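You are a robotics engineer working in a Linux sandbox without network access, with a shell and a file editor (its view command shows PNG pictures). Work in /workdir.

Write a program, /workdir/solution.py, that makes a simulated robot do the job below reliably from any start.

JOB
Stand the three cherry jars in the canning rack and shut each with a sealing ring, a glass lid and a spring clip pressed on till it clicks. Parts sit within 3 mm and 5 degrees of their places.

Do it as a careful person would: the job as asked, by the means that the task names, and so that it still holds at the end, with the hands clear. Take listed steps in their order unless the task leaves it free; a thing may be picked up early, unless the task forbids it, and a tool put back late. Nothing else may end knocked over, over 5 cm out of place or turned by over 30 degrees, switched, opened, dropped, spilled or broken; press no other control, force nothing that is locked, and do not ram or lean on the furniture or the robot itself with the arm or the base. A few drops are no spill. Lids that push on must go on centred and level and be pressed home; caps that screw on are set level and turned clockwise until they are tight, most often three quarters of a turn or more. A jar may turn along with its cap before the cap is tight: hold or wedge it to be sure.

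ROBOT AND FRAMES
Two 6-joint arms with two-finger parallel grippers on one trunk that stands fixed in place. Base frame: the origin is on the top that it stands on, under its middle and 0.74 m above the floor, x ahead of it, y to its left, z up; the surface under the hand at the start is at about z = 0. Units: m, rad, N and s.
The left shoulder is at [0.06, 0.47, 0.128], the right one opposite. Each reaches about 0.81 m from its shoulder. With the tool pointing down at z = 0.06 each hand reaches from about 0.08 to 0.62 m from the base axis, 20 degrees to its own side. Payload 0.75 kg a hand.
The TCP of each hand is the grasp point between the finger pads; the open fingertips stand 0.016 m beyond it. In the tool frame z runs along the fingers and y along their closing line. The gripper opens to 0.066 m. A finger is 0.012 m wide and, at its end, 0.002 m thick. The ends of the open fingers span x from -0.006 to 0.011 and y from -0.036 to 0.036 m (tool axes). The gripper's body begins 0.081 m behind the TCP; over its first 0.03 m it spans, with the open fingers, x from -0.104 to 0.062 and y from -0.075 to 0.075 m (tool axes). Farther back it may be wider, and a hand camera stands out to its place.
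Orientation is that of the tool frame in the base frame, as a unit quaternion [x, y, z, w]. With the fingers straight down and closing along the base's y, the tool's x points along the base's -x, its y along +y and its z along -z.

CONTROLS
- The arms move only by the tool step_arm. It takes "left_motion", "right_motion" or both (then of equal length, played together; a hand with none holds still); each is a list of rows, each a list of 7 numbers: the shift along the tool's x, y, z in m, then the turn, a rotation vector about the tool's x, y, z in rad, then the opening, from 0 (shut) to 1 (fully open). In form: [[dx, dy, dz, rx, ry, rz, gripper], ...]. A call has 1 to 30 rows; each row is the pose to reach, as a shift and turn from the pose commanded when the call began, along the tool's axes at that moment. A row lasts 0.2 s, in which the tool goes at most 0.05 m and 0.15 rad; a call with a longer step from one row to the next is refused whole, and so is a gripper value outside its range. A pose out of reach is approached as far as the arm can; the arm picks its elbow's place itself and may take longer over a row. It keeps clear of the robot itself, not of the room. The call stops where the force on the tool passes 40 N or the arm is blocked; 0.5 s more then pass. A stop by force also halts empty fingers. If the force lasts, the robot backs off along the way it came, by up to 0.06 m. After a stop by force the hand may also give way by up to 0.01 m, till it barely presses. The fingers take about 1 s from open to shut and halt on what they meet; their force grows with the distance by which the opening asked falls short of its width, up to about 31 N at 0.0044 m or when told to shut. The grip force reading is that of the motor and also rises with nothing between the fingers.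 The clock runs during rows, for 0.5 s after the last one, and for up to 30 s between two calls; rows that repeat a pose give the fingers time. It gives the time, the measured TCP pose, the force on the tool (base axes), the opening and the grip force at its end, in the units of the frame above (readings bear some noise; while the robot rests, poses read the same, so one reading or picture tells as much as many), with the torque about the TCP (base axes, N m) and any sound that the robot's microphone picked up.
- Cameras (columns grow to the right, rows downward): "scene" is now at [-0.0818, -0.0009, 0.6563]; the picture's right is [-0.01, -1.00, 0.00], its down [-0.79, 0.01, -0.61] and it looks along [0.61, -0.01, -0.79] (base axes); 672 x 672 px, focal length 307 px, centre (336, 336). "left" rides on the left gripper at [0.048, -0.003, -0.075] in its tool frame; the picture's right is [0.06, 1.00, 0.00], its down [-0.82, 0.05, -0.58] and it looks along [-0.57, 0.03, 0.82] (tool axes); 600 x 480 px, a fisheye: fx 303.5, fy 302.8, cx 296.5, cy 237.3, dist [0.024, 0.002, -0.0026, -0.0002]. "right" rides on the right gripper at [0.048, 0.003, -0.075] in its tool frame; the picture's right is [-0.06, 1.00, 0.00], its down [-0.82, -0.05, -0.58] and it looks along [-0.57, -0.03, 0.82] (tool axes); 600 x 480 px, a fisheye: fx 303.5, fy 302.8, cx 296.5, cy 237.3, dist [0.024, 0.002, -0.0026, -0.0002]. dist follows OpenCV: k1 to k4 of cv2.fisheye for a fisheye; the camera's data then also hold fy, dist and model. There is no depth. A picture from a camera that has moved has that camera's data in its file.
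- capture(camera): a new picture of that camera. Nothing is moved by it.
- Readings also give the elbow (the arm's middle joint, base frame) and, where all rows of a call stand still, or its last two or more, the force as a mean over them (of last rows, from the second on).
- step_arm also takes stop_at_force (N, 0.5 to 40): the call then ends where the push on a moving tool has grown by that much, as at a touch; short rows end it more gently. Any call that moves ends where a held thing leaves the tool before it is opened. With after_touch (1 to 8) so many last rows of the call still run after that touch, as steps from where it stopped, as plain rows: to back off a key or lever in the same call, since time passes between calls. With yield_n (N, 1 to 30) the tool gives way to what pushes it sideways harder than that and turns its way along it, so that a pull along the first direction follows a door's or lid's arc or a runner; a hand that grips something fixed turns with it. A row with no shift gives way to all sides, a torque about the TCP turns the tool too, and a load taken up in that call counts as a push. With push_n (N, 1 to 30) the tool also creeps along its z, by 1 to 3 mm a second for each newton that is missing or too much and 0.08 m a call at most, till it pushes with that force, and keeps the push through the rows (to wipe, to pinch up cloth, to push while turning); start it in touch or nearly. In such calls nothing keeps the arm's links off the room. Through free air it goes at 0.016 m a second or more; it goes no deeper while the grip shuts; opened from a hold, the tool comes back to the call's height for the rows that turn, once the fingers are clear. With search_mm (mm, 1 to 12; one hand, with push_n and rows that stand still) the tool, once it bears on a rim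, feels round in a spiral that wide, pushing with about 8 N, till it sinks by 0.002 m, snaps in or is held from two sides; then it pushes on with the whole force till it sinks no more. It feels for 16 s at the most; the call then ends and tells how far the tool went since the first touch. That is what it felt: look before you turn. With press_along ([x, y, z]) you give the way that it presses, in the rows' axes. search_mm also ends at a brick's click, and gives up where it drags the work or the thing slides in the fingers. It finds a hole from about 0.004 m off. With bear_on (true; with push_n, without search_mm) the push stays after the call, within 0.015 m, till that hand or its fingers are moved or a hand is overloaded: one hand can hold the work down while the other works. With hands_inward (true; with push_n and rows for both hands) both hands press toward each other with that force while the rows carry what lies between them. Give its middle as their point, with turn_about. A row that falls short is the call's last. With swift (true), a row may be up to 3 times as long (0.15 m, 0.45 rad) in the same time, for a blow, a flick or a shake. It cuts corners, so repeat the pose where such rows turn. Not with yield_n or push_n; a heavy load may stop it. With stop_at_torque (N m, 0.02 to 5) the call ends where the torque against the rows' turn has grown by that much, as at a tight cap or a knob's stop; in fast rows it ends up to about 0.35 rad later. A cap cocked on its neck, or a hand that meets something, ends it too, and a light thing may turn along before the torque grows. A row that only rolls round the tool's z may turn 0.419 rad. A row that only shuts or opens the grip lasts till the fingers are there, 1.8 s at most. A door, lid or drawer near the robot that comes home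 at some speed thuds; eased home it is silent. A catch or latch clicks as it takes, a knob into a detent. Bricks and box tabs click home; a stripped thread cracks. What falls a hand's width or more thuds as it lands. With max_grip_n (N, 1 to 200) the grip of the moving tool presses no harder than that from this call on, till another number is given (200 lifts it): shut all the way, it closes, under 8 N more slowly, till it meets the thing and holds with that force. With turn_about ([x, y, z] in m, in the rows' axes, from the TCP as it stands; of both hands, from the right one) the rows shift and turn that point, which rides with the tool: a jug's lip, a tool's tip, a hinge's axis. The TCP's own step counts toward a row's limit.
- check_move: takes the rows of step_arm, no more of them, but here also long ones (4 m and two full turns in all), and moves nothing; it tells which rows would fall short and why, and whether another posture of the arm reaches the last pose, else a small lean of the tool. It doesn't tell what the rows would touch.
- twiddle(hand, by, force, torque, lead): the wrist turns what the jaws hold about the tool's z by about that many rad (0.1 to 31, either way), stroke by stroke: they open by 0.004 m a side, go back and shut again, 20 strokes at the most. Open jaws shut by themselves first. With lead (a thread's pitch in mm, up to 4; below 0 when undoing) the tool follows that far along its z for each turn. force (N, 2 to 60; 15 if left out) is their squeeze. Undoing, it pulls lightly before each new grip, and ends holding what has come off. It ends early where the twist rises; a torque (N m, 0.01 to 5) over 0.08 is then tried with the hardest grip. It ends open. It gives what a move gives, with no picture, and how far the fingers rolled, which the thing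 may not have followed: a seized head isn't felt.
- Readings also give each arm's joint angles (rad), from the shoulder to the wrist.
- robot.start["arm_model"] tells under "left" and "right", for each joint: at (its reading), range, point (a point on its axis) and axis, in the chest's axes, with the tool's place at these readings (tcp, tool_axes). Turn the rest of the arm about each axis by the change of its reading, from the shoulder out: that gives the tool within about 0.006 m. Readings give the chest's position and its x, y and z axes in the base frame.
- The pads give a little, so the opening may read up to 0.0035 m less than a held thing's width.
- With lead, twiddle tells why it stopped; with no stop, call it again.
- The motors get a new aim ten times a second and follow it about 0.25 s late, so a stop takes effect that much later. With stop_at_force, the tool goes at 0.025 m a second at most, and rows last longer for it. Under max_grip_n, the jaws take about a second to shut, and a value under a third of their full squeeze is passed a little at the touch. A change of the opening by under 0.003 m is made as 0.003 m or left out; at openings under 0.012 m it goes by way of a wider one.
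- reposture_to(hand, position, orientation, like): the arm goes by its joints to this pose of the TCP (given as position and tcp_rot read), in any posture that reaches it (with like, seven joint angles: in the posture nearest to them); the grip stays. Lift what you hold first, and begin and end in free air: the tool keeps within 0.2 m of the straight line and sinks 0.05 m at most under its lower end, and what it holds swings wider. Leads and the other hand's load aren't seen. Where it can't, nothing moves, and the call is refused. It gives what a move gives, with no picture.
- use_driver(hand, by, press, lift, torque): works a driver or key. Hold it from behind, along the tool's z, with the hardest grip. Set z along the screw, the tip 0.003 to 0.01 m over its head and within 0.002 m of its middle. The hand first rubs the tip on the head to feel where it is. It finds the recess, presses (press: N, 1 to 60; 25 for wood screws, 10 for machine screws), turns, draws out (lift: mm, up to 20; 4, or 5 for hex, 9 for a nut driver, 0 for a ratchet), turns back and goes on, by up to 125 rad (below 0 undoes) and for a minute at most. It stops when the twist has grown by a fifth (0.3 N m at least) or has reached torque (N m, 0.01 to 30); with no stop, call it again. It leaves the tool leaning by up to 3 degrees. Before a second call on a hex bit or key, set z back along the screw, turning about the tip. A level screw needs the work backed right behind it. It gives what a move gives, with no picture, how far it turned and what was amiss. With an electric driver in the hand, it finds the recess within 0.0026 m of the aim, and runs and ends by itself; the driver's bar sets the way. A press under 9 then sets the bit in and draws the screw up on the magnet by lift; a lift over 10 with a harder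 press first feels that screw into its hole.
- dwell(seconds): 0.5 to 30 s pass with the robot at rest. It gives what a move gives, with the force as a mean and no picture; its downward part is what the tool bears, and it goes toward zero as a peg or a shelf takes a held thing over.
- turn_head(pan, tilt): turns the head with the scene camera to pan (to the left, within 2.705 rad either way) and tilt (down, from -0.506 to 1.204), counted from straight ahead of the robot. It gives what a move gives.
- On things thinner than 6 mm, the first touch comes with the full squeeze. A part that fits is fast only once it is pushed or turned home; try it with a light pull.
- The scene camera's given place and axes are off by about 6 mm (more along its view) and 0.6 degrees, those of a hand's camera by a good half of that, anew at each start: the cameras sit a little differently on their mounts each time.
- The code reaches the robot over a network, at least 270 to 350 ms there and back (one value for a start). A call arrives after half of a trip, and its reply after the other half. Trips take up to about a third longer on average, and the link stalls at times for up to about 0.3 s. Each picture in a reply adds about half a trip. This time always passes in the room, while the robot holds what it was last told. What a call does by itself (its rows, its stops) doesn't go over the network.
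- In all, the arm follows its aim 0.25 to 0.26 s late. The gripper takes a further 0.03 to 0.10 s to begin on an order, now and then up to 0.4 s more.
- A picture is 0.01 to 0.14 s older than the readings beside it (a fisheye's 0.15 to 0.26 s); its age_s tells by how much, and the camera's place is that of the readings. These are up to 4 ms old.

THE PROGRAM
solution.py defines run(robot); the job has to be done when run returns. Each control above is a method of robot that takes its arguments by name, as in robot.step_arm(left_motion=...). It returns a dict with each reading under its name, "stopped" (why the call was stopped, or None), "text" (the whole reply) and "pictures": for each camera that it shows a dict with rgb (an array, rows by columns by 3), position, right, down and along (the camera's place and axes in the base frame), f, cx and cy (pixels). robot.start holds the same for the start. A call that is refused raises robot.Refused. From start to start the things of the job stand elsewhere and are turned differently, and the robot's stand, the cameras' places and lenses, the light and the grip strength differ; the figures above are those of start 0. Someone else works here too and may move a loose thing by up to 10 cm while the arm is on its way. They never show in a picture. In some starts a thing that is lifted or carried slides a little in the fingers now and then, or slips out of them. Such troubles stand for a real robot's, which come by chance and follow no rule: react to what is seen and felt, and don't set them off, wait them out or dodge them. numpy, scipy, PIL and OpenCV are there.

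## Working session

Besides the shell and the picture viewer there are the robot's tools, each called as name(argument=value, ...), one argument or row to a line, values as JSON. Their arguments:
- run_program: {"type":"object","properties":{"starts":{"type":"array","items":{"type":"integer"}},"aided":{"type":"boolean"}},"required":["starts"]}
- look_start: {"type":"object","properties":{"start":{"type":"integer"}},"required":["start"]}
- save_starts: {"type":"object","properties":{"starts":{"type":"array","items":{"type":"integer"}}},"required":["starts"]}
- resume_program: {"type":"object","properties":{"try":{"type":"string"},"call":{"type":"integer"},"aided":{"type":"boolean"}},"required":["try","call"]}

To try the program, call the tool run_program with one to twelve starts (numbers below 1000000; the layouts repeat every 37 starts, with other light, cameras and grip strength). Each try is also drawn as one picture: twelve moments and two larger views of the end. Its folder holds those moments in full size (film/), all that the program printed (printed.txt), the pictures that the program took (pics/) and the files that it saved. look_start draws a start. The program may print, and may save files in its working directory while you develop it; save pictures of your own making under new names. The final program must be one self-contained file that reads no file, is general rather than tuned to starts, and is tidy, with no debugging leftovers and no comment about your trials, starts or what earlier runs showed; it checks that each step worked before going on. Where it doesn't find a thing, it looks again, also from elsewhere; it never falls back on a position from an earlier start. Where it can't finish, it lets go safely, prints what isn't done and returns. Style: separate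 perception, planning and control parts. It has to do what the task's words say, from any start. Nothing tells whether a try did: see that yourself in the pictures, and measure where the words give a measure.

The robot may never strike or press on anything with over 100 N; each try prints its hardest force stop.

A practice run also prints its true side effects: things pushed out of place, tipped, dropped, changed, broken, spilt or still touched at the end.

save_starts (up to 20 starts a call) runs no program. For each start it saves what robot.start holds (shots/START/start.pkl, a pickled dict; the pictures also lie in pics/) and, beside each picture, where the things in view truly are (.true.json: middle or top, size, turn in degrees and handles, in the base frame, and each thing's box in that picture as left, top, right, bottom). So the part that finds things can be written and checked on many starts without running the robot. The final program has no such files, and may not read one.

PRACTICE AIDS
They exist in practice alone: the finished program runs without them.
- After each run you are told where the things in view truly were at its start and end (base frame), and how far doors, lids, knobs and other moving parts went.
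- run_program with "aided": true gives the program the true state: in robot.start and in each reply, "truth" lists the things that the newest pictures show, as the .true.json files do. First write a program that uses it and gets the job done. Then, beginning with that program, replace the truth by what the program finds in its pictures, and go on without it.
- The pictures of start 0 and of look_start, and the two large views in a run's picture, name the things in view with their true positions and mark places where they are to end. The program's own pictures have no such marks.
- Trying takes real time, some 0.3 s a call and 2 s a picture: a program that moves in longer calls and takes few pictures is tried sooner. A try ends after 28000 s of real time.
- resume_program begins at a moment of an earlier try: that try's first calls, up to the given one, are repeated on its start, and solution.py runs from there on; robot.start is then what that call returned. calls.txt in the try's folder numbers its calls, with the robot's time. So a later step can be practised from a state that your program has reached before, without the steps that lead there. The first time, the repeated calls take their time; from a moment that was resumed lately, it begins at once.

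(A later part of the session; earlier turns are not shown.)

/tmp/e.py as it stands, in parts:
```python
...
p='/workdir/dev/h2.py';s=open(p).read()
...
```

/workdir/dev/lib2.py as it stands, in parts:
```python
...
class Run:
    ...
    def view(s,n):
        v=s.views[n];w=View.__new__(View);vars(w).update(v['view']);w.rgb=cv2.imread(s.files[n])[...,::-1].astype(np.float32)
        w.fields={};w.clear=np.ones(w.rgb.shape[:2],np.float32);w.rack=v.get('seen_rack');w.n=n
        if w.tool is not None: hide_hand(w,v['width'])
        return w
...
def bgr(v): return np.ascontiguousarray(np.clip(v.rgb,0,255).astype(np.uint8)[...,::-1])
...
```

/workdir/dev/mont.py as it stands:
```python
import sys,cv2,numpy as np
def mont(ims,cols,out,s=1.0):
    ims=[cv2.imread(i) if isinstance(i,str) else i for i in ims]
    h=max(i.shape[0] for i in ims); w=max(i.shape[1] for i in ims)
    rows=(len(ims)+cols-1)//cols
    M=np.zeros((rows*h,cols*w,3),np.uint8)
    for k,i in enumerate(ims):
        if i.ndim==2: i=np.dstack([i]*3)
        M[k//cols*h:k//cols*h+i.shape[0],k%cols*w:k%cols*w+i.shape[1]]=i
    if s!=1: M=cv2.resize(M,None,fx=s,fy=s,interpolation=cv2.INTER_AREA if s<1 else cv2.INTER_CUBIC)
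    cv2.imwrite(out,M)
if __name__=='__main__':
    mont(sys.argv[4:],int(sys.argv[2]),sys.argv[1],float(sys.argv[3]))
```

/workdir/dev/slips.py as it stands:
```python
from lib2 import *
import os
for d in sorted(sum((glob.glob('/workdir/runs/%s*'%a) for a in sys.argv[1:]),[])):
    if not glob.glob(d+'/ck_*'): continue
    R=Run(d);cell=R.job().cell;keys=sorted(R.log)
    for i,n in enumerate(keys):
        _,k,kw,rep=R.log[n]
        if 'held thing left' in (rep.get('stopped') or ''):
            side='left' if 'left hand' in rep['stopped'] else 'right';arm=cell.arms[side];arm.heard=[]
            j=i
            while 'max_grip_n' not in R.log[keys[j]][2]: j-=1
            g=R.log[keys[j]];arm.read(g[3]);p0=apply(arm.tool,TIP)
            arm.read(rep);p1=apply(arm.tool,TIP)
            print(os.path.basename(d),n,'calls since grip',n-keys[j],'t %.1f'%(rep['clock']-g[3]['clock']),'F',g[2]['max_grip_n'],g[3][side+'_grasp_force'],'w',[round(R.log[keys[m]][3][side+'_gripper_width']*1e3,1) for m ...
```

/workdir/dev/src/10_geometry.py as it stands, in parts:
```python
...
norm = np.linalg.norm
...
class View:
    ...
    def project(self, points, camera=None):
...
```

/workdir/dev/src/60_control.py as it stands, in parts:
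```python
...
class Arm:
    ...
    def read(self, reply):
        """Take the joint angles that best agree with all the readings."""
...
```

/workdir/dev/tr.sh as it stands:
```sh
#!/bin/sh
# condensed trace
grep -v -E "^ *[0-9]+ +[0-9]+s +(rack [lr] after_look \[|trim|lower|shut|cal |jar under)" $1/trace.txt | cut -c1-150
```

run_program(
  starts=[51,52,53,54,55,56,57,58,59,60,61,62],
  aided=true,
)

```text
start 51: the program ran to its end; ended at 1661 s after 736 calls; force stops 0; side effects: none; picture: runs/035_start51/film.png
truly, at the start (base frame, m): canning rack middle [0.312, 0.001, 0.023], turned -102.0 degrees; open cherry jar middle [0.109, 0.155, 0.042], turned 14.0 degrees; sealing ring middle [0.228, -0.205, 0.022], turned -90.0 degrees; glass lid middle [0.457, -0.482, 0.01], turned -123.0 degrees; open cherry jar middle [0.14, 0.286, 0.042], turned -71.0 degrees; sealing ring middle [0.228, -0.295, 0.022], turned -90.0 degrees; glass lid middle [0.065, -0.151, 0.01], turned 103.0 degrees; open cherry jar middle [0.234, 0.482, 0.042], turned -83.0 degrees; sealing ring middle [0.228, -0.385, 0.022], turned -90.0 degrees; glass lid middle [0.319, -0.239, 0.018], turned -33.0 degrees; spring clip middle [0.378, 0.487, 0.007], turned 169.0 degrees; spring clip middle [0.4, 0.42, 0.011], turned 10.0 degrees; spring clip middle [0.301, 0.266, 0.013], turned 123.0 degrees; ring board middle [0.273, -0.295, 0.011], turned -90.0 degrees; leaflet middle [0.62, 0.057, 0.133], turned -89.0 degrees; clip board middle [0.345, 0.334, 0.019], turned -82.0 degrees
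truly, at the end (base frame, m): canning rack middle [0.312, 0.001, 0.023], turned -102.0 degrees; open cherry jar middle [0.372, -0.012, 0.052], turned 46.0 degrees; sealing ring middle [0.294, 0.056, 0.094], turned -161.0 degrees; glass lid middle [0.372, -0.012, 0.096], turned 69.0 degrees; open cherry jar middle [0.293, 0.06, 0.052], turned -69.0 degrees; sealing ring middle [0.265, -0.047, 0.094], turned 108.0 degrees; glass lid middle [0.269, -0.045, 0.096], turned 136.0 degrees; open cherry jar middle [0.27, -0.046, 0.052], turned -150.0 degrees; sealing ring middle [0.367, -0.014, 0.094], turned 107.0 degrees; glass lid middle [0.293, 0.061, 0.096], turned -151.0 degrees; spring clip middle [0.372, -0.012, 0.099], turned 107.0 degrees; spring clip middle [0.293, 0.06, 0.099], turned -161.0 degrees; spring clip middle [0.27, -0.046, 0.099], turned -73.0 degrees; clip board middle [0.345, 0.334, 0.019], turned -82.0 degrees; ring board middle [0.272, -0.295, 0.011], turned -90.0 degrees; canning pot middle [0.578, 0.46, 0.085], turned -90.0 degrees
clip for cup 1: there is no way to get it to its seat
clip for cup 1: there is no way to get it to its seat
clip for cup 1: there is no way to get it to its seat
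clip for cup 1: there is no way to get it to its seat
clip for cup 1: there is no way to get it to its seat
clip for cup 1: there is no way to get it to its seat
All three jars are in the rack and shut.

start 52: the program ran to its end; ended at 4804 s after 2052 calls; force stops 0; side effects: none; picture: runs/035_start52/film.png
truly, at the start (base frame, m): canning rack middle [0.343, 0.115, 0.023], turned -172.0 degrees; open cherry jar middle [0.242, 0.606, 0.042], turned -145.0 degrees; sealing ring middle [0.26, -0.096, 0.022], turned -89.0 degrees; glass lid middle [0.554, -0.17, 0.01], turned 48.0 degrees; open cherry jar middle [0.228, 0.5, 0.042], turned -19.0 degrees; sealing ring middle [0.262, -0.186, 0.022], turned -89.0 degrees; glass lid middle [0.429, -0.376, 0.01], turned 78.0 degrees; open cherry jar middle [0.265, 0.391, 0.042], turned -132.0 degrees; sealing ring middle [0.264, -0.276, 0.022], turned -89.0 degrees; glass lid middle [0.386, -0.072, 0.018], turned 57.0 degrees; spring clip middle [0.461, 0.344, 0.007], turned -83.0 degrees; spring clip middle [0.396, 0.498, 0.015], turned 66.0 degrees; spring clip middle [0.434, 0.536, 0.007], turned -100.0 degrees; ring board middle [0.307, -0.185, 0.011], turned -89.0 degrees; clip board middle [0.368, 0.423, 0.019], turned -87.0 degrees; leaflet middle [0.617, 0.11, 0.133], turned -88.0 degrees
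truly, at the end (base frame, m): canning rack middle [0.343, 0.115, 0.023], turned -172.0 degrees; open cherry jar middle [0.285, 0.138, 0.052], turned -47.0 degrees; sealing ring middle [0.395, 0.15, 0.094], turned -128.0 degrees; glass lid middle [0.351, 0.054, 0.096], turned 154.0 degrees; open cherry jar middle [0.352, 0.053, 0.052], turned 111.0 degrees; sealing ring middle [0.354, 0.057, 0.094], turned -38.0 degrees; glass lid middle [0.39, 0.153, 0.096], turned -153.0 degrees; open cherry jar middle [0.391, 0.153, 0.052], turned 10.0 degrees; sealing ring middle [0.286, 0.133, 0.094], turned -171.0 degrees; glass lid middle [0.285, 0.138, 0.096], turned 43.0 degrees; spring clip middle [0.162, 0.027, 0.021], turned 93.0 degrees; spring clip middle [0.391, 0.153, 0.099], turned 53.0 degrees; spring clip middle [0.352, 0.053, 0.099], turned -7.0 degrees; clip board middle [0.368, 0.423, 0.019], turned -87.0 degrees; canning pot middle [0.628, 0.56, 0.085], turned -90.0 degrees
lid for cup 2: it does not go down on to its seat
clip for cup 2: the left arm was stopped: stopped in row 19 (left hand): the held thing left the tool; the commanded pose is now the measured one
clip for cup 2: no clip is to be found
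clip for cup 1: the right arm was stopped: stopped in row 10 (right hand): the arm was blocked; the commanded pose is now the measured one
clip for cup 1: no clip is to be found
clip for cup 1: no clip is to be found
clip for cup 1: no clip is to be found
clip for cup 1: no clip is to be found
clip for cup 1: no clip is to be found
clip for cup 1: no clip is to be found
clip for cup 1: no clip is to be found
clip for cup 1: no clip is to be found
clip for cup 1: no clip is to be found
clip for cup 1: no clip is to be found
clip for cup 1: no clip is to be found
Not done: no clip on cup 1

start 53: the program ran to its end; ended at 5427 s after 2238 calls; force stops 0; side effects: none; picture: runs/035_start53/film.png
truly, at the start (base frame, m): canning rack middle [0.357, -0.116, 0.023], turned -93.0 degrees; open cherry jar middle [0.163, 0.022, 0.042], turned 86.0 degrees; sealing ring middle [0.278, -0.305, 0.022], turned -90.0 degrees; glass lid middle [0.497, -0.301, 0.01], turned 29.0 degrees; open cherry jar middle [0.271, 0.171, 0.042], turned 22.0 degrees; sealing ring middle [0.278, -0.395, 0.022], turned -90.0 degrees; glass lid middle [0.117, -0.315, 0.01], turned -136.0 degrees; open cherry jar middle [0.159, 0.287, 0.042], turned -122.0 degrees; sealing ring middle [0.278, -0.485, 0.022], turned -90.0 degrees; glass lid middle [0.499, -0.385, 0.01], turned -180.0 degrees; spring clip middle [0.391, 0.055, 0.014], turned 17.0 degrees; spring clip middle [0.301, 0.353, 0.007], turned -112.0 degrees; spring clip middle [0.458, 0.28, 0.007], turned 97.0 degrees; clip board middle [0.388, 0.195, 0.019], turned -90.0 degrees; ring board middle [0.323, -0.395, 0.011], turned -90.0 degrees; leaflet middle [0.672, -0.085, 0.133], turned -91.0 degrees
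truly, at the end (base frame, m): 
jar for cup 2: there is no free way for the arm
clip for cup 1: the left arm was stopped: stopped in row 27 (left hand): the held thing left the tool; the commanded pose is now the measured one
clip for cup 1: no clip is to be found
clip for cup 1: no clip is to be found
clip for cup 1: no clip is to be found
clip for cup 1: no clip is to be found
clip for cup 1: no clip is to be found
clip for cup 1: no clip is to be found
clip for cup 1: no clip is to be found
clip for cup 1: no clip is to be found
clip for cup 1: no clip is to be found
clip for cup 1: no clip is to be found
Not done: no clip on cup 1

start 54: the program ran to its end; ended at 1684 s after 698 calls; force stops 0; side effects: none; picture: runs/035_start54/film.png
truly, at the start (base frame, m): canning rack middle [0.366, -0.016, 0.023], turned -95.0 degrees; open cherry jar middle [0.267, 0.274, 0.042], turned -143.0 degrees; sealing ring middle [0.278, -0.205, 0.022], turned -90.0 degrees; glass lid middle [0.492, -0.269, 0.01], turned -40.0 degrees; open cherry jar middle [0.107, 0.094, 0.042], turned 130.0 degrees; sealing ring middle [0.278, -0.295, 0.022], turned -90.0 degrees; glass lid middle [0.136, -0.159, 0.01], turned 117.0 degrees; open cherry jar middle [0.239, 0.468, 0.042], turned 163.0 degrees; sealing ring middle [0.278, -0.385, 0.022], turned -90.0 degrees; glass lid middle [0.157, -0.336, 0.01], turned 107.0 degrees; spring clip middle [0.371, 0.205, 0.013], turned 31.0 degrees; spring clip middle [0.187, 0.371, 0.007], turned -72.0 degrees; spring clip middle [0.447, 0.415, 0.015], turned -117.0 degrees; clip board middle [0.419, 0.286, 0.019], turned -85.0 degrees; ring board middle [0.323, -0.295, 0.011], turned -90.0 degrees; leaflet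 middle [0.643, 0.039, 0.133], turned -87.0 degrees
truly, at the end (base frame, m): canning rack middle [0.366, -0.016, 0.023], turned -95.0 degrees; open cherry jar middle [0.331, -0.067, 0.052], turned -152.0 degrees; sealing ring middle [0.341, 0.035, 0.094], turned -172.0 degrees; glass lid middle [0.34, 0.04, 0.096], turned -36.0 degrees; open cherry jar middle [0.34, 0.04, 0.052], turned 168.0 degrees; sealing ring middle [0.423, -0.022, 0.094], turned 100.0 degrees; glass lid middle [0.331, -0.068, 0.096], turned -24.0 degrees; open cherry jar middle [0.428, -0.021, 0.052], turned -137.0 degrees; sealing ring middle [0.335, -0.065, 0.094], turned -65.0 degrees; glass lid middle [0.429, -0.021, 0.096], turned -93.0 degrees; spring clip middle [0.331, -0.067, 0.099], turned -65.0 degrees; spring clip middle [0.428, -0.021, 0.099], turned -95.0 degrees; spring clip middle [0.34, 0.04, 0.099], turned 10.0 degrees; ring board middle [0.323, -0.295, 0.011], turned -90.0 degrees; clip board middle [0.419, 0.286, 0.019], turned -85.0 degrees
clip for cup 3: it has moved
All three jars are in the rack and shut.

start 55: the program ran to its end; ended at 1604 s after 692 calls; force stops 0; side effects: none; picture: runs/035_start55/film.png
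truly, at the start (base frame, m): canning rack middle [0.292, 0.09, 0.023], turned -85.0 degrees; open cherry jar middle [0.24, 0.269, 0.042], turned -141.0 degrees; sealing ring middle [0.226, -0.127, 0.022], turned -107.0 degrees; glass lid middle [0.312, -0.21, 0.018], turned 163.0 degrees; open cherry jar middle [0.161, 0.363, 0.042], turned -9.0 degrees; sealing ring middle [0.199, -0.213, 0.022], turned -107.0 degrees; glass lid middle [0.474, -0.03, 0.01], turned 113.0 degrees; open cherry jar middle [0.254, 0.472, 0.042], turned 68.0 degrees; sealing ring middle [0.173, -0.299, 0.022], turned -107.0 degrees; glass lid middle [0.432, -0.135, 0.01], turned -98.0 degrees; spring clip middle [0.463, 0.322, 0.015], turned 107.0 degrees; spring clip middle [0.37, 0.393, 0.011], turned 83.0 degrees; spring clip middle [0.128, 0.222, 0.007], turned 24.0 degrees; leaflet middle [0.642, 0.115, 0.133], turned -88.0 degrees; clip board middle [0.43, 0.388, 0.019], turned -99.0 degrees; ring board middle [0.243, -0.226, 0.011], turned -107.0 degrees
truly, at the end (base frame, m): canning rack middle [0.293, 0.09, 0.023], turned -85.0 degrees; open cherry jar middle [0.257, 0.142, 0.052], turned -137.0 degrees; sealing ring middle [0.268, 0.029, 0.094], turned -162.0 degrees; glass lid middle [0.257, 0.142, 0.096], turned -52.0 degrees; open cherry jar middle [0.266, 0.034, 0.052], turned -90.0 degrees; sealing ring middle [0.26, 0.138, 0.094], turned -142.0 degrees; glass lid middle [0.266, 0.033, 0.096], turned 131.0 degrees; open cherry jar middle [0.354, 0.096, 0.052], turned 39.0 degrees; sealing ring middle [0.354, 0.091, 0.094], turned 168.0 degrees; glass lid middle [0.355, 0.095, 0.096], turned 19.0 degrees; spring clip middle [0.257, 0.142, 0.099], turned 34.0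 degrees; spring clip middle [0.266, 0.034, 0.099], turned -161.0 degrees; spring clip middle [0.354, 0.096, 0.099], turned -11.0 degrees; clip board middle [0.43, 0.388, 0.019], turned -99.0 degrees; canning pot middle [0.628, 0.56, 0.085], turned -90.0 degrees; ring board middle [0.243, -0.226, 0.011], turned -107.0 degrees
All three jars are in the rack and shut.

start 56: the program ran to its end; ended at 1656 s after 676 calls; force stops 0; side effects: none; picture: runs/035_start56/film.png
truly, at the start (base frame, m): canning rack middle [0.379, -0.111, 0.023], turned 177.0 degrees; open cherry jar middle [0.268, 0.311, 0.042], turned -75.0 degrees; sealing ring middle [0.278, -0.305, 0.022], turned -90.0 degrees; glass lid middle [0.093, -0.131, 0.01], turned 129.0 degrees; open cherry jar middle [0.207, 0.09, 0.042], turned 24.0 degrees; sealing ring middle [0.278, -0.395, 0.022], turned -90.0 degrees; glass lid middle [0.389, -0.341, 0.018], turned 169.0 degrees; open cherry jar middle [0.296, 0.075, 0.042], turned 178.0 degrees; sealing ring middle [0.278, -0.485, 0.022], turned -90.0 degrees; glass lid middle [0.186, -0.574, 0.01], turned -78.0 degrees; spring clip middle [0.435, 0.368, 0.007], turned 137.0 degrees; spring clip middle [0.461, 0.205, 0.007], turned -106.0 degrees; spring clip middle [0.171, 0.276, 0.007], turned 147.0 degrees; ring board middle [0.323, -0.395, 0.011], turned -90.0 degrees; canning pot middle [0.628, 0.36, 0.085], turned -90.0 degrees; clip board middle [0.388, 0.195, 0.019], turned -90.0 degrees
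truly, at the end (base frame, m): canning rack middle [0.379, -0.111, 0.023], turned 177.0 degrees; open cherry jar middle [0.328, -0.077, 0.052], turned -77.0 degrees; sealing ring middle [0.43, -0.082, 0.094], turned 89.0 degrees; glass lid middle [0.376, -0.173, 0.096], turned 34.0 degrees; open cherry jar middle [0.434, -0.082, 0.052], turned 13.0 degrees; sealing ring middle [0.379, -0.169, 0.094], turned -34.0 degrees; glass lid middle [0.434, -0.082, 0.096], turned -152.0 degrees; open cherry jar middle [0.376, -0.173, 0.052], turned 141.0 degrees; sealing ring middle [0.332, -0.074, 0.094], turned -63.0 degrees; glass lid middle [0.328, -0.076, 0.096], turned -133.0 degrees; spring clip middle [0.328, -0.077, 0.099], turned -64.0 degrees; spring clip middle [0.376, -0.173, 0.099], turned 146.0 degrees; spring clip middle [0.434, -0.082, 0.099], turned -92.0 degrees; ring board middle [0.322, -0.395, 0.011], turned -90.0 degrees
All three jars are in the rack and shut.

start 57: the program ran to its end; ended at 1668 s after 704 calls; force stops 0; side effects: none; picture: runs/035_start57/film.png
truly, at the start (base frame, m): canning rack middle [0.308, -0.067, 0.023], turned 86.0 degrees; open cherry jar middle [0.124, -0.018, 0.042], turned -149.0 degrees; sealing ring middle [0.228, -0.255, 0.022], turned -90.0 degrees; glass lid middle [0.39, -0.297, 0.014], turned 118.0 degrees; open cherry jar middle [0.24, 0.237, 0.042], turned 54.0 degrees; sealing ring middle [0.228, -0.345, 0.022], turned -90.0 degrees; glass lid middle [0.11, -0.165, 0.01], turned -105.0 degrees; open cherry jar middle [0.172, 0.329, 0.042], turned -83.0 degrees; sealing ring middle [0.228, -0.435, 0.022], turned -90.0 degrees; glass lid middle [0.446, -0.408, 0.01],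 turned -180.0 degrees; spring clip middle [0.121, 0.097, 0.007], turned 29.0 degrees; spring clip middle [0.415, 0.202, 0.007], turned 69.0 degrees; spring clip middle [0.271, 0.365, 0.007], turned 90.0 degrees; clip board middle [0.338, 0.245, 0.019], turned -90.0 degrees; leaflet middle [0.616, -0.033, 0.133], turned -92.0 degrees; ring board middle [0.273, -0.345, 0.011], turned -90.0 degrees
truly, at the end (base frame, m): canning rack middle [0.308, -0.067, 0.023], turned 86.0 degrees; open cherry jar middle [0.245, -0.064, 0.052], turned -167.0 degrees; sealing ring middle [0.339, -0.12, 0.094], turned -49.0 degrees; glass lid middle [0.342, -0.016, 0.096], turned 132.0 degrees; open cherry jar middle [0.335, -0.123, 0.052], turned 152.0 degrees; sealing ring middle [0.25, -0.062, 0.094], turned -63.0 degrees; glass lid middle [0.335, -0.124, 0.096], turned -140.0 degrees; open cherry jar middle [0.342, -0.016, 0.052], turned -86.0 degrees; sealing ring middle [0.337, -0.017, 0.094], turned 101.0 degrees; glass lid middle [0.245, -0.064, 0.096], turned 145.0 degrees; spring clip middle [0.335, -0.123, 0.099], turned -48.0 degrees; spring clip middle [0.342, -0.016, 0.099], turned 101.0 degrees; spring clip middle [0.245, -0.064, 0.099], turned -64.0 degrees; ring board middle [0.272, -0.346, 0.011], turned -90.0 degrees; canning pot middle [0.578, 0.41, 0.085], turned -90.0 degrees; clip board middle [0.338, 0.245, 0.019], turned -90.0 degrees
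All three jars are in the rack and shut.

start 58: the program ran to its end; ended at 2753 s after 1407 calls; force stops 0; side effects: none; picture: runs/035_start58/film.png
truly, at the start (base frame, m): canning rack middle [0.328, 0.089, 0.023], turned 176.0 degrees; open cherry jar middle [0.052, 0.27, 0.042], turned 150.0 degrees; sealing ring middle [0.332, -0.108, 0.022], turned -104.0 degrees; glass lid middle [0.167, -0.3, 0.01], turned 127.0 degrees; open cherry jar middle [0.218, 0.382, 0.042], turned -29.0 degrees; sealing ring middle [0.311, -0.195, 0.022], turned -104.0 degrees; glass lid middle [0.428, -0.191, 0.018], turned 170.0 degrees; open cherry jar middle [0.245, 0.515, 0.042], turned -149.0 degrees; sealing ring middle [0.289, -0.282, 0.022], turned -104.0 degrees; glass lid middle [0.418, -0.32, 0.018], turned 99.0 degrees; spring clip middle [0.465, 0.48, 0.007], turned 88.0 degrees; spring clip middle [0.424, 0.376, 0.015], turned -134.0 degrees; spring clip middle [0.437, 0.29, 0.012], turned 69.0 degrees; ring board middle [0.355, -0.206, 0.011], turned -104.0 degrees; leaflet middle [0.642, 0.131, 0.133], turned -91.0 degrees; clip board middle [0.388, 0.395, 0.019], turned -90.0 degrees
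truly, at the end (base frame, m): canning rack middle [0.328, 0.089, 0.023], turned 176.0 degrees; open cherry jar middle [0.052, 0.27, 0.042], turned 150.0 degrees; sealing ring middle [0.325, 0.022, 0.094], turned -167.0 degrees; glass lid middle [0.167, -0.3, 0.01], turned 127.0 degrees; open cherry jar middle [0.324, 0.026, 0.052], turned -75.0 degrees; sealing ring middle [0.383, 0.112, 0.094], turned 178.0 degrees; glass lid middle [0.383, 0.116, 0.096], turned 73.0 degrees; open cherry jar middle [0.383, 0.116, 0.052], turned 132.0 degrees; sealing ring middle [0.289, -0.282, 0.022], turned -104.0 degrees; glass lid middle [0.324, 0.027, 0.096], turned 128.0 degrees; spring clip middle [0.465, 0.48, 0.007], turned 88.0 degrees; spring clip middle [0.383, 0.116, 0.099], turned -4.0 degrees; spring clip middle [0.324, 0.026, 0.099], turned 11.0 degrees; clip board middle [0.385, 0.395, 0.019], turned -91.0 degrees; canning pot middle [0.628, 0.56, 0.085], turned -90.0 degrees
jar for cup 1: no jar is to be found
jar for cup 1: no jar is to be found
jar for cup 1: no jar is to be found
jar for cup 1: no jar is to be found
jar for cup 1: no jar is to be found
jar for cup 1: no jar is to be found
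jar for cup 1: no jar is to be found
jar for cup 1: no jar is to be found
jar for cup 1: no jar is to be found
jar for cup 1: no jar is to be found
jar for cup 1: no jar is to be found
jar for cup 1: no jar is to be found
Not done: no jar on cup 1; no ring on cup 1; no lid on cup 1; no clip on cup 1

start 59: the program ran to its end; ended at 1698 s after 763 calls; force stops 0; side effects: none; picture: runs/035_start59/film.png
truly, at the start (base frame, m): canning rack middle [0.385, -0.105, 0.023], turned -8.0 degrees; open cherry jar middle [0.167, -0.059, 0.042], turned 105.0 degrees; sealing ring middle [0.211, -0.373, 0.022], turned -73.0 degrees; glass lid middle [0.142, -0.165, 0.01], turned -143.0 degrees; open cherry jar middle [0.082, 0.289, 0.042], turned -133.0 degrees; sealing ring middle [0.238, -0.459, 0.022], turned -73.0 degrees; glass lid middle [0.493, -0.298, 0.01], turned -2.0 degrees; open cherry jar middle [0.281, 0.288, 0.042], turned -143.0 degrees; sealing ring middle [0.265, -0.545, 0.022], turned -73.0 degrees; glass lid middle [0.404, -0.543, 0.018], turned -109.0 degrees; spring clip middle [0.182, 0.105, 0.007], turned 71.0 degrees; spring clip middle [0.214, 0.183, 0.007], turned 156.0 degrees; spring clip middle [0.42, 0.172, 0.015], turned 0.0 degrees; ring board middle [0.281, -0.445, 0.011], turned -73.0 degrees; clip board middle [0.441, 0.223, 0.019], turned -86.0 degrees; leaflet middle [0.667, -0.058, 0.133], turned -88.0 degrees
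truly, at the end (base frame, m): canning rack middle [0.385, -0.104, 0.023], turned -8.0 degrees; open cherry jar middle [0.327, -0.128, 0.052], turned 78.0 degrees; sealing ring middle [0.389, -0.043, 0.094], turned 96.0 degrees; glass lid middle [0.327, -0.128, 0.096], turned -61.0 degrees; open cherry jar middle [0.394, -0.042, 0.052], turned 3.0 degrees; sealing ring middle [0.435, -0.139, 0.094], turned -24.0 degrees; glass lid middle [0.433, -0.143, 0.096], turned -57.0 degrees; open cherry jar middle [0.434, -0.143, 0.052], turned -67.0 degrees; sealing ring middle [0.329, -0.123, 0.094], turned -22.0 degrees; glass lid middle [0.394, -0.043, 0.096], turned -37.0 degrees; spring clip middle [0.327, -0.128, 0.099], turned -23.0 degrees; spring clip middle [0.434, -0.143, 0.099], turned -24.0 degrees; spring clip middle [0.394, -0.042, 0.099], turned -82.0 degrees; ring board middle [0.281, -0.445, 0.011], turned -72.0 degrees
lid for cup 2: it has moved
lid for cup 2: it was not where it had been seen
All three jars are in the rack and shut.

start 60: the program ran to its end; ended at 1840 s after 797 calls; force stops 1, the hardest at 40 N; side effects: none; picture: runs/035_start60/film.png
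truly, at the start (base frame, m): canning rack middle [0.235, -0.115, 0.023], turned 84.0 degrees; open cherry jar middle [0.283, 0.093, 0.042], turned 49.0 degrees; sealing ring middle [0.278, -0.305, 0.022], turned -90.0 degrees; glass lid middle [0.156, -0.357, 0.01], turned 79.0 degrees; open cherry jar middle [0.242, 0.245, 0.042], turned -28.0 degrees; sealing ring middle [0.278, -0.395, 0.022], turned -90.0 degrees; glass lid middle [0.436, -0.285, 0.015], turned 53.0 degrees; open cherry jar middle [0.123, 0.058, 0.042], turned 88.0 degrees; sealing ring middle [0.278, -0.485, 0.022], turned -90.0 degrees; glass lid middle [0.219, -0.603, 0.01], turned 74.0 degrees; spring clip middle [0.386, 0.308, 0.014], turned 102.0 degrees; spring clip middle [0.359, 0.204, 0.007], turned 111.0 degrees; spring clip middle [0.18, 0.315, 0.007], turned -174.0 degrees; ring board middle [0.323, -0.395, 0.011], turned -90.0 degrees; canning pot middle [0.628, 0.36, 0.085], turned -90.0 degrees; clip board middle [0.428, 0.169, 0.019], turned -86.0 degrees
truly, at the end (base frame, m): canning rack middle [0.235, -0.115, 0.023], turned 84.0 degrees; open cherry jar middle [0.271, -0.065, 0.052], turned 39.0 degrees; sealing ring middle [0.275, -0.063, 0.094], turned -66.0 degrees; glass lid middle [0.173, -0.109, 0.096], turned 116.0 degrees; open cherry jar middle [0.261, -0.173, 0.052], turned -142.0 degrees; sealing ring middle [0.178, -0.108, 0.094], turned -78.0 degrees; glass lid middle [0.261, -0.173, 0.096], turned 163.0 degrees; open cherry jar middle [0.173, -0.109, 0.052], turned -87.0 degrees; sealing ring middle [0.263, -0.177, 0.094], turned -154.0 degrees; glass lid middle [0.271, -0.065, 0.096], turned -102.0 degrees; spring clip middle [0.271, -0.065, 0.099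], turned 114.0 degrees; spring clip middle [0.261, -0.173, 0.099], turned -156.0 degrees; spring clip middle [0.173, -0.109, 0.099], turned -81.0 degrees; ring board middle [0.323, -0.395, 0.011], turned -90.0 degrees
clip on cup 2: the right arm was stopped: stopped in row 3 (right hand): the force on the tool passed its limit at 40 N (the readings are from after the stop); the commanded pose is now the measured one
All three jars are in the rack and shut.

start 61: the program ran to its end; ended at 1576 s after 687 calls; force stops 0; side effects: none; picture: runs/035_start61/film.png
truly, at the start (base frame, m): canning rack middle [0.276, 0.015, 0.023], turned 86.0 degrees; open cherry jar middle [0.336, 0.198, 0.042], turned 74.0 degrees; sealing ring middle [0.337, -0.193, 0.022], turned -94.0 degrees; glass lid middle [0.469, -0.162, 0.018], turned 84.0 degrees; open cherry jar middle [0.24, 0.297, 0.042], turned -92.0 degrees; sealing ring middle [0.331, -0.283, 0.022], turned -94.0 degrees; glass lid middle [0.496, -0.311, 0.014], turned 48.0 degrees; open cherry jar middle [0.215, 0.42, 0.042], turned 128.0 degrees; sealing ring middle [0.326, -0.372, 0.022], turned -94.0 degrees; glass lid middle [0.248, -0.497, 0.01], turned 138.0 degrees; spring clip middle [0.4, 0.286, 0.015], turned 86.0 degrees; spring clip middle [0.18, 0.255, 0.007], turned 89.0 degrees; spring clip middle [0.365, 0.465, 0.007], turned -126.0 degrees; leaflet middle [0.614, 0.027, 0.133], turned -89.0 degrees; ring board middle [0.377, -0.286, 0.011], turned -94.0 degrees; clip board middle [0.434, 0.334, 0.019], turned -90.0 degrees
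truly, at the end (base frame, m): canning rack middle [0.276, 0.015, 0.023], turned 86.0 degrees; open cherry jar middle [0.303, -0.042, 0.052], turned 57.0 degrees; sealing ring middle [0.308, -0.039, 0.094], turned -62.0 degrees; glass lid middle [0.31, 0.067, 0.096], turned 82.0 degrees; open cherry jar middle [0.214, 0.019, 0.052], turned -169.0 degrees; sealing ring middle [0.307, 0.064, 0.094], turned 131.0 degrees; glass lid middle [0.303, -0.041, 0.096], turned -147.0 degrees; open cherry jar middle [0.31, 0.067, 0.052], turned 110.0 degrees; sealing ring middle [0.214, 0.024, 0.094], turned -3.0 degrees; glass lid middle [0.213, 0.02, 0.096], turned 75.0 degrees; spring clip middle [0.214, 0.019, 0.099], turned 176.0 degrees; spring clip middle [0.31, 0.067, 0.099], turned -49.0 degrees; spring clip middle [0.303, -0.042, 0.099], turned -65.0 degrees; clip board middle [0.434, 0.334, 0.019], turned -90.0 degrees; ring board middle [0.376, -0.286, 0.011], turned -94.0 degrees; canning pot middle [0.628, 0.46, 0.085], turned -90.0 degrees
jar for cup 1: it has moved
jar for cup 1: it was not where it had been seen
All three jars are in the rack and shut.

start 62: the program ran to its end; ended at 1620 s after 690 calls; force stops 0; side effects: none; picture: runs/035_start62/film.png
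truly, at the start (base frame, m): canning rack middle [0.35, 0.045, 0.023], turned -1.0 degrees; open cherry jar middle [0.108, 0.098, 0.042], turned -179.0 degrees; sealing ring middle [0.236, -0.152, 0.022], turned -89.0 degrees; glass lid middle [0.369, -0.122, 0.018], turned 166.0 degrees; open cherry jar middle [0.093, 0.287, 0.042], turned 160.0 degrees; sealing ring middle [0.238, -0.242, 0.022], turned -89.0 degrees; glass lid middle [0.378, -0.23, 0.018], turned -54.0 degrees; open cherry jar middle [0.222, 0.257, 0.042], turned -144.0 degrees; sealing ring middle [0.24, -0.332, 0.022], turned -89.0 degrees; glass lid middle [0.341, -0.453, 0.01], turned 171.0 degrees; spring clip middle [0.293, 0.457, 0.013], turned -78.0 degrees; spring clip middle [0.394, 0.462, 0.011], turned 76.0 degrees; spring clip middle [0.2, 0.525, 0.007], turned -98.0 degrees; ring board middle [0.283, -0.241, 0.011], turned -89.0 degrees; leaflet middle [0.62, 0.106, 0.133], turned -89.0 degrees; clip board middle [0.344, 0.366, 0.019], turned -88.0 degrees
truly, at the end (base frame, m): canning rack middle [0.35, 0.045, 0.023], turned -1.0 degrees; open cherry jar middle [0.351, 0.108, 0.052], turned -131.0 degrees; sealing ring middle [0.399, 0.011, 0.094], turned 115.0 degrees; glass lid middle [0.351, 0.109, 0.096], turned 53.0 degrees; open cherry jar middle [0.403, 0.013, 0.052], turned -153.0 degrees; sealing ring middle [0.351, 0.103, 0.094], turned -179.0 degrees; glass lid middle [0.296, 0.017, 0.096], turned -15.0 degrees; open cherry jar middle [0.295, 0.016, 0.052], turned -173.0 degrees; sealing ring middle [0.297, 0.011, 0.094], turned -166.0 degrees; glass lid middle [0.404, 0.013, 0.096], turned -40.0 degrees; spring clip middle [0.403, 0.013, 0.099], turned -60.0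 degrees; spring clip middle [0.351, 0.108, 0.099], turned 179.0 degrees; spring clip middle [0.295, 0.016, 0.099], turned 14.0 degrees; clip board middle [0.344, 0.366, 0.019], turned -88.0 degrees; canning pot middle [0.578, 0.51, 0.085], turned -90.0 degrees; ring board middle [0.283, -0.241, 0.011], turned -89.0 degrees
All three jars are in the rack and shut.
```

```bash
cd /workdir; grep -h "PRESSED lid" runs/035*/trace.txt | awk '{printf "%s ",$5}'; echo; grep -c "NOT SEATED" runs/035*/trace.txt | tr '\n' ' '; echo; sh dev/tr.sh runs/035_start58 | head -22;  sh dev/tr.sh runs/035_start58 | grep -A8 -m1 SEARCH; cd dev; python3 slips.py 035
```

```text
-0.2 -0.7 -0.7 -0.2 -1.1 6.8 1.1 0.2 -0.1 -0.2 -0.4 0.9 1.1 -0.5 -1.0 -0.2 -0.7 0.4 0.8 0.0 -0.5 -0.4 -0.5 -0.5 0.1 0.5 0.4 0.0 0.1 0.8 -0.3 -0.3 0.2 -0.4 -1.0 -0.7 
runs/035_start51/trace.txt:1 runs/035_start52/trace.txt:0 runs/035_start53/trace.txt:0 runs/035_start54/trace.txt:0 runs/035_start55/trace.txt:1 runs/035_start56/trace.txt:0 runs/035_start57/trace.txt:1 runs/035_start58/trace.txt:0 runs/035_start59/trace.txt:0 runs/035_start60/trace.txt:1 runs/035_start61/trace.txt:0 runs/035_start62/trace.txt:0 
  93  191s gauge [-1.1 -0.5 -0. ] {'rack': array([327.,  88.]), 'ring board': array([ 353., -205.]), 'clip board': array([387., 395.]), 'pot': array([
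  93  191s   found jar 0.43 at [218. 382.  42.] tilt 0 err [0.8 0.7 0.5] T(tilt 0 z [ 0. 85.])
  93  191s   found jar 0.39 at [245. 515.  42.] tilt 0 err [0.8 0.7 0.5] T(tilt 0 z [ 0. 85.])
  93  191s   found ring 0.79 at [ 287. -282.   22.] tilt 0 err [-0.5  0.  -0. ] T(tilt 0 z [20. 23.])
  93  191s   found ring 0.78 at [ 309. -195.   22.] tilt 0 err [-0.5  0.6  0.1] T(tilt 0 z [20. 23.])
  93  191s   found ring 0.77 at [ 331. -108.   22.] tilt 0 err [ 0.1  0.9 -0.1] T(tilt 0 z [20. 23.])
  93  191s   found lid 0.57 at [ 427. -191.   18.] tilt 2 err [0.3 0.5 0.2] T(tilt 0 z [ 8. 27.])
  93  191s   found lid 0.56 at [ 417. -320.   18.] tilt 1 err [ 0.   0.4 -0.4] T(tilt 0 z [ 8. 27.])
  93  191s   found lid 0.48 at [ 165. -300.    7.] tilt 3 err [-0.8  0.4 -2.9] T(tilt 0 z [ 0. 19.])
  93  191s   found clip 0.44 at [464. 480.  10.] tilt 3 err [0.5 0.5 2.6] T(tilt 90 z [ 0. 14.])
  93  191s   found clip 0.43 at [436. 289.  13.] tilt 12 err [ 0.3 -0.4  1.4] T(tilt 102 z [-3. 27.])
  93  191s   found clip 0.35 at [424. 376.  17.] tilt 4 err [1.1 0.3 1.8] T(tilt 90 z [ 8. 22.])
  93  191s ===== jar cup 1
  99  231s inspect jar l 2 0.57 at [218. 382.  42.] tilt 0 err [1.  0.6 0.5] T(tilt 0 z [ 0. 85.])
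  99  231s move left g0 final cost 0.00 lean 0/0
 107  248s picked w 54.3 hold [-0.4  0.  -0.9]
 107  248s    carry len 410 z [24 25 26 50 71 69 45]
 113  262s    held 0.53 shift [ 0.4 -0.2 -0.3] rot [-0.   0.1  0. ] at [323.  28.  87.] tilt 0 err [ 0.9  0.5 -0.3] T(tilt 0 z [ 44. 130.])
 124  284s SEATED jar 0.32 off [-0.6 -0.6  0.1] at [322.  26.  53.] tilt 0 err [-0.3  0.3  0.7] T(tilt 0 z [10. 95.])
 124  284s ===== jar cup 2
 130  295s inspect jar l 2 0.56 at [244. 515.  42.] tilt 0 err [0.7 0.7 0.5] T(tilt 0 z [ 0. 85.])
 130  295s move left g0 final cost 0.00 lean 0/0
 155  348s SEARCH jar False
 232  484s TROUBLE no jar is to be found ['choose', 'search']
 232  484s ===== jar cup 0
 232  484s SEARCH jar False
 308  618s TROUBLE no jar is to be found ['choose', 'search']
 308  618s ===== jar cup 0
 308  618s SEARCH jar False
 384  752s TROUBLE no jar is to be found ['choose', 'search']
 384  752s ===== jar cup 0
035_start52 575 calls since grip 2 t 11.5 F 18 15.8 w [13.2, 13.2, 0.0] in row 19 / 30 [200. 301.  32.] [175.  77.  74.] None
035_start53 660 calls since grip 2 t 9.5 F 10 9.4 w [21.3, 21.3, 0.0] in row 27 / 30 [248.  69.   5.] [226.  51.  84.] None
```

```bash
cd /workdir && for s in 52 53; do sh dev/tr.sh runs/035_start$s | grep -B7 -A14 -m1 "held thing left" | cut -c1-130; echo; done
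```

```text
 553 1279s    carry len 281 z [25 35 36 37 47 55 37]
 556 1288s    held 0.44 shift [-0.3 -0.3 -0.3] rot [-0.1  2.5 -0.1] at [200. 303.  58.] tilt 3 err [-1.9 -0.2  0.5] T(tilt 1 z [36
 560 1297s ===== clip cup 1
 566 1305s inspect clip l 2 0.44 at [200. 300.  21.] tilt 2 err [-1.2 -0.6 -0.1] T(tilt 0 z [ 0. 41.])
 566 1305s move left g0 final cost 0.04 lean 2/0
 574 1322s picked w 13.2 hold [0.4 0.  1. ]
 574 1322s    carry len 488 z [ 27  27  27  43  71 110 114]
 575 1332s !! step_arm None stopped in row 19 (left hand): the held thing left the tool; the commanded pose is now the measured on
 577 1334s TROUBLE the left arm was stopped: stopped in row 19 (left hand): the held thing left the tool; the commanded pose is no
 577 1334s ===== clip cup 1
 586 1357s inspect clip l None 0.44 at [175.  83.  12.] tilt 0 err [  0.2 -40.4  -9. ] T(tilt 0 z [ 0. 41.])
 586 1357s SEARCH clip [174.8  76.7  12. ]
 642 1489s inspect clip l None 0.26 at [570. -25.  17.] tilt 25 err [ 395.3 -149.5   -4.2] T(tilt 0 z [ 0. 41.])
 689 1608s inspect clip l None 0.31 at [582. 148.   7.] tilt 6 err [ 188.8 -354.8   -7.6] T(tilt 90 z [ 8. 22.])
 689 1608s TROUBLE no clip is to be found ['prepare', 'search']
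 689 1608s ===== clip cup 1
 695 1633s inspect clip l 2 0.57 at [428. 542.   7.] tilt 1 err [-3.7  1.5  0.2] T(tilt 90 z [ 0. 14.])
 695 1633s move left g32 stage [225.2 303. ] cost 2.77 lean 14/15
 704 1667s picked w 3.1 hold [ 0.8  0.  -1.1]
 704 1667s    carry len 572 z [23 36 23 23 22 23 36]
 707 1678s    held 0.35 shift [ 2.4  0.2 -1. ] rot [-0.4  5.1  2.3] at [215. 298.  41.] tilt 5 err [-1.2 -1.   2.7] T(tilt 95 z [2
 711 1687s ===== clip cup 1

 636 1532s    carry len 161 z [23 42 38 36 35 34 36]
 639 1538s    held 0.34 shift [-2.4 -0.1 -0.3] rot [ 1.  -1.8  1. ] at [257.  80.  45.] tilt 2 err [-0.5 -1.1  1.7] T(tilt 88 z [3
 643 1548s ===== clip cup 0
 649 1564s inspect clip l 2 0.57 at [258.  81.   7.] tilt 1 err [-1.  -0.8 -0.1] T(tilt 90 z [ 0. 14.])
 649 1564s move left g7 stage [220.  40.] cost 1.36 lean 46/45
 659 1596s picked w 21.3 hold [0.9 0.  0.5]
 659 1596s    carry len 80 z [23 31 33 29 32 36 37]
 660 1603s !! step_arm None stopped in row 27 (left hand): the held thing left the tool; the commanded pose is now the measured on
 662 1605s TROUBLE the left arm was stopped: stopped in row 27 (left hand): the held thing left the tool; the commanded pose is no
 662 1605s ===== clip cup 0
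 671 1634s inspect clip l None 0.57 at [226.  58.  12.] tilt 0
 671 1634s SEARCH clip [226.3  51.9  12. ]
 727 1763s inspect clip l None 0.32 at [125. 673.  10.] tilt 24
 738 1796s inspect clip l None 0.30 at [608. -46.   5.] tilt 20
 747 1823s inspect clip l None 0.29 at [586. 682.   6.] tilt 24
 794 1936s inspect clip l None 0.34 at [392. 194.   5.] tilt 16
 803 1958s inspect clip l None 0.32 at [178. 643.   6.] tilt 12
 812 1981s inspect clip l None 0.32 at [404.  99.   4.] tilt 35
 812 1981s TROUBLE no clip is to be found ['prepare', 'search']
 812 1981s ===== clip cup 0
 812 1981s SEARCH clip False
 860 2088s inspect clip l None 0.29 at [603. -48.  13.] tilt 16
```

```bash
cd /workdir && cat > /tmp/a.py <<'E'
exec(open('/workdir/dev/lib2.py').read())
ims=[]
R=Run('035_start58');n=list(R.views)[0];ims.append(cv2.resize(bgr(R.view(n)),(480,480)))
best=[]
for n,v in R.views.items():
    if n>93 and n<240 or n<93:
        w=R.view(n);p=w.project(np.array([.052,.27,.06]))
        if 0<p[0]<600 and 0<p[1]<400 and v['side']!='scene': best.append((norm(w.eye-[.052,.27,.06]),n))
for _,n in sorted(best)[:1]: ims.append(bgr(R.view(n)))
R=Run('035_start53')
for n,v in R.views.items():
    if 660<n<690: print(n,v['tag'],[(t['centre'],t['tilt'],t['foot_top_z']) for t in v['truth'] if t['name']=='spring clip'])
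ns=[n for n in R.views if 660<n<690]
ims+=[bgr(R.view(n)) for n in ns[:2]]
mont(ims,2,'v/a.png')
E
python3 /tmp/a.py
```

```text
665 ['advance', 'prepare', 'inspect'] []
668 ['advance', 'prepare', 'inspect'] []
671 ['advance', 'prepare', 'inspect'] []
674 ['prepare', 'search', 'survey'] []
677 ['prepare', 'search', 'survey'] []
680 ['prepare', 'search', 'survey'] []
684 ['prepare', 'search', 'survey'] []
687 ['prepare', 'search', 'survey'] []
```

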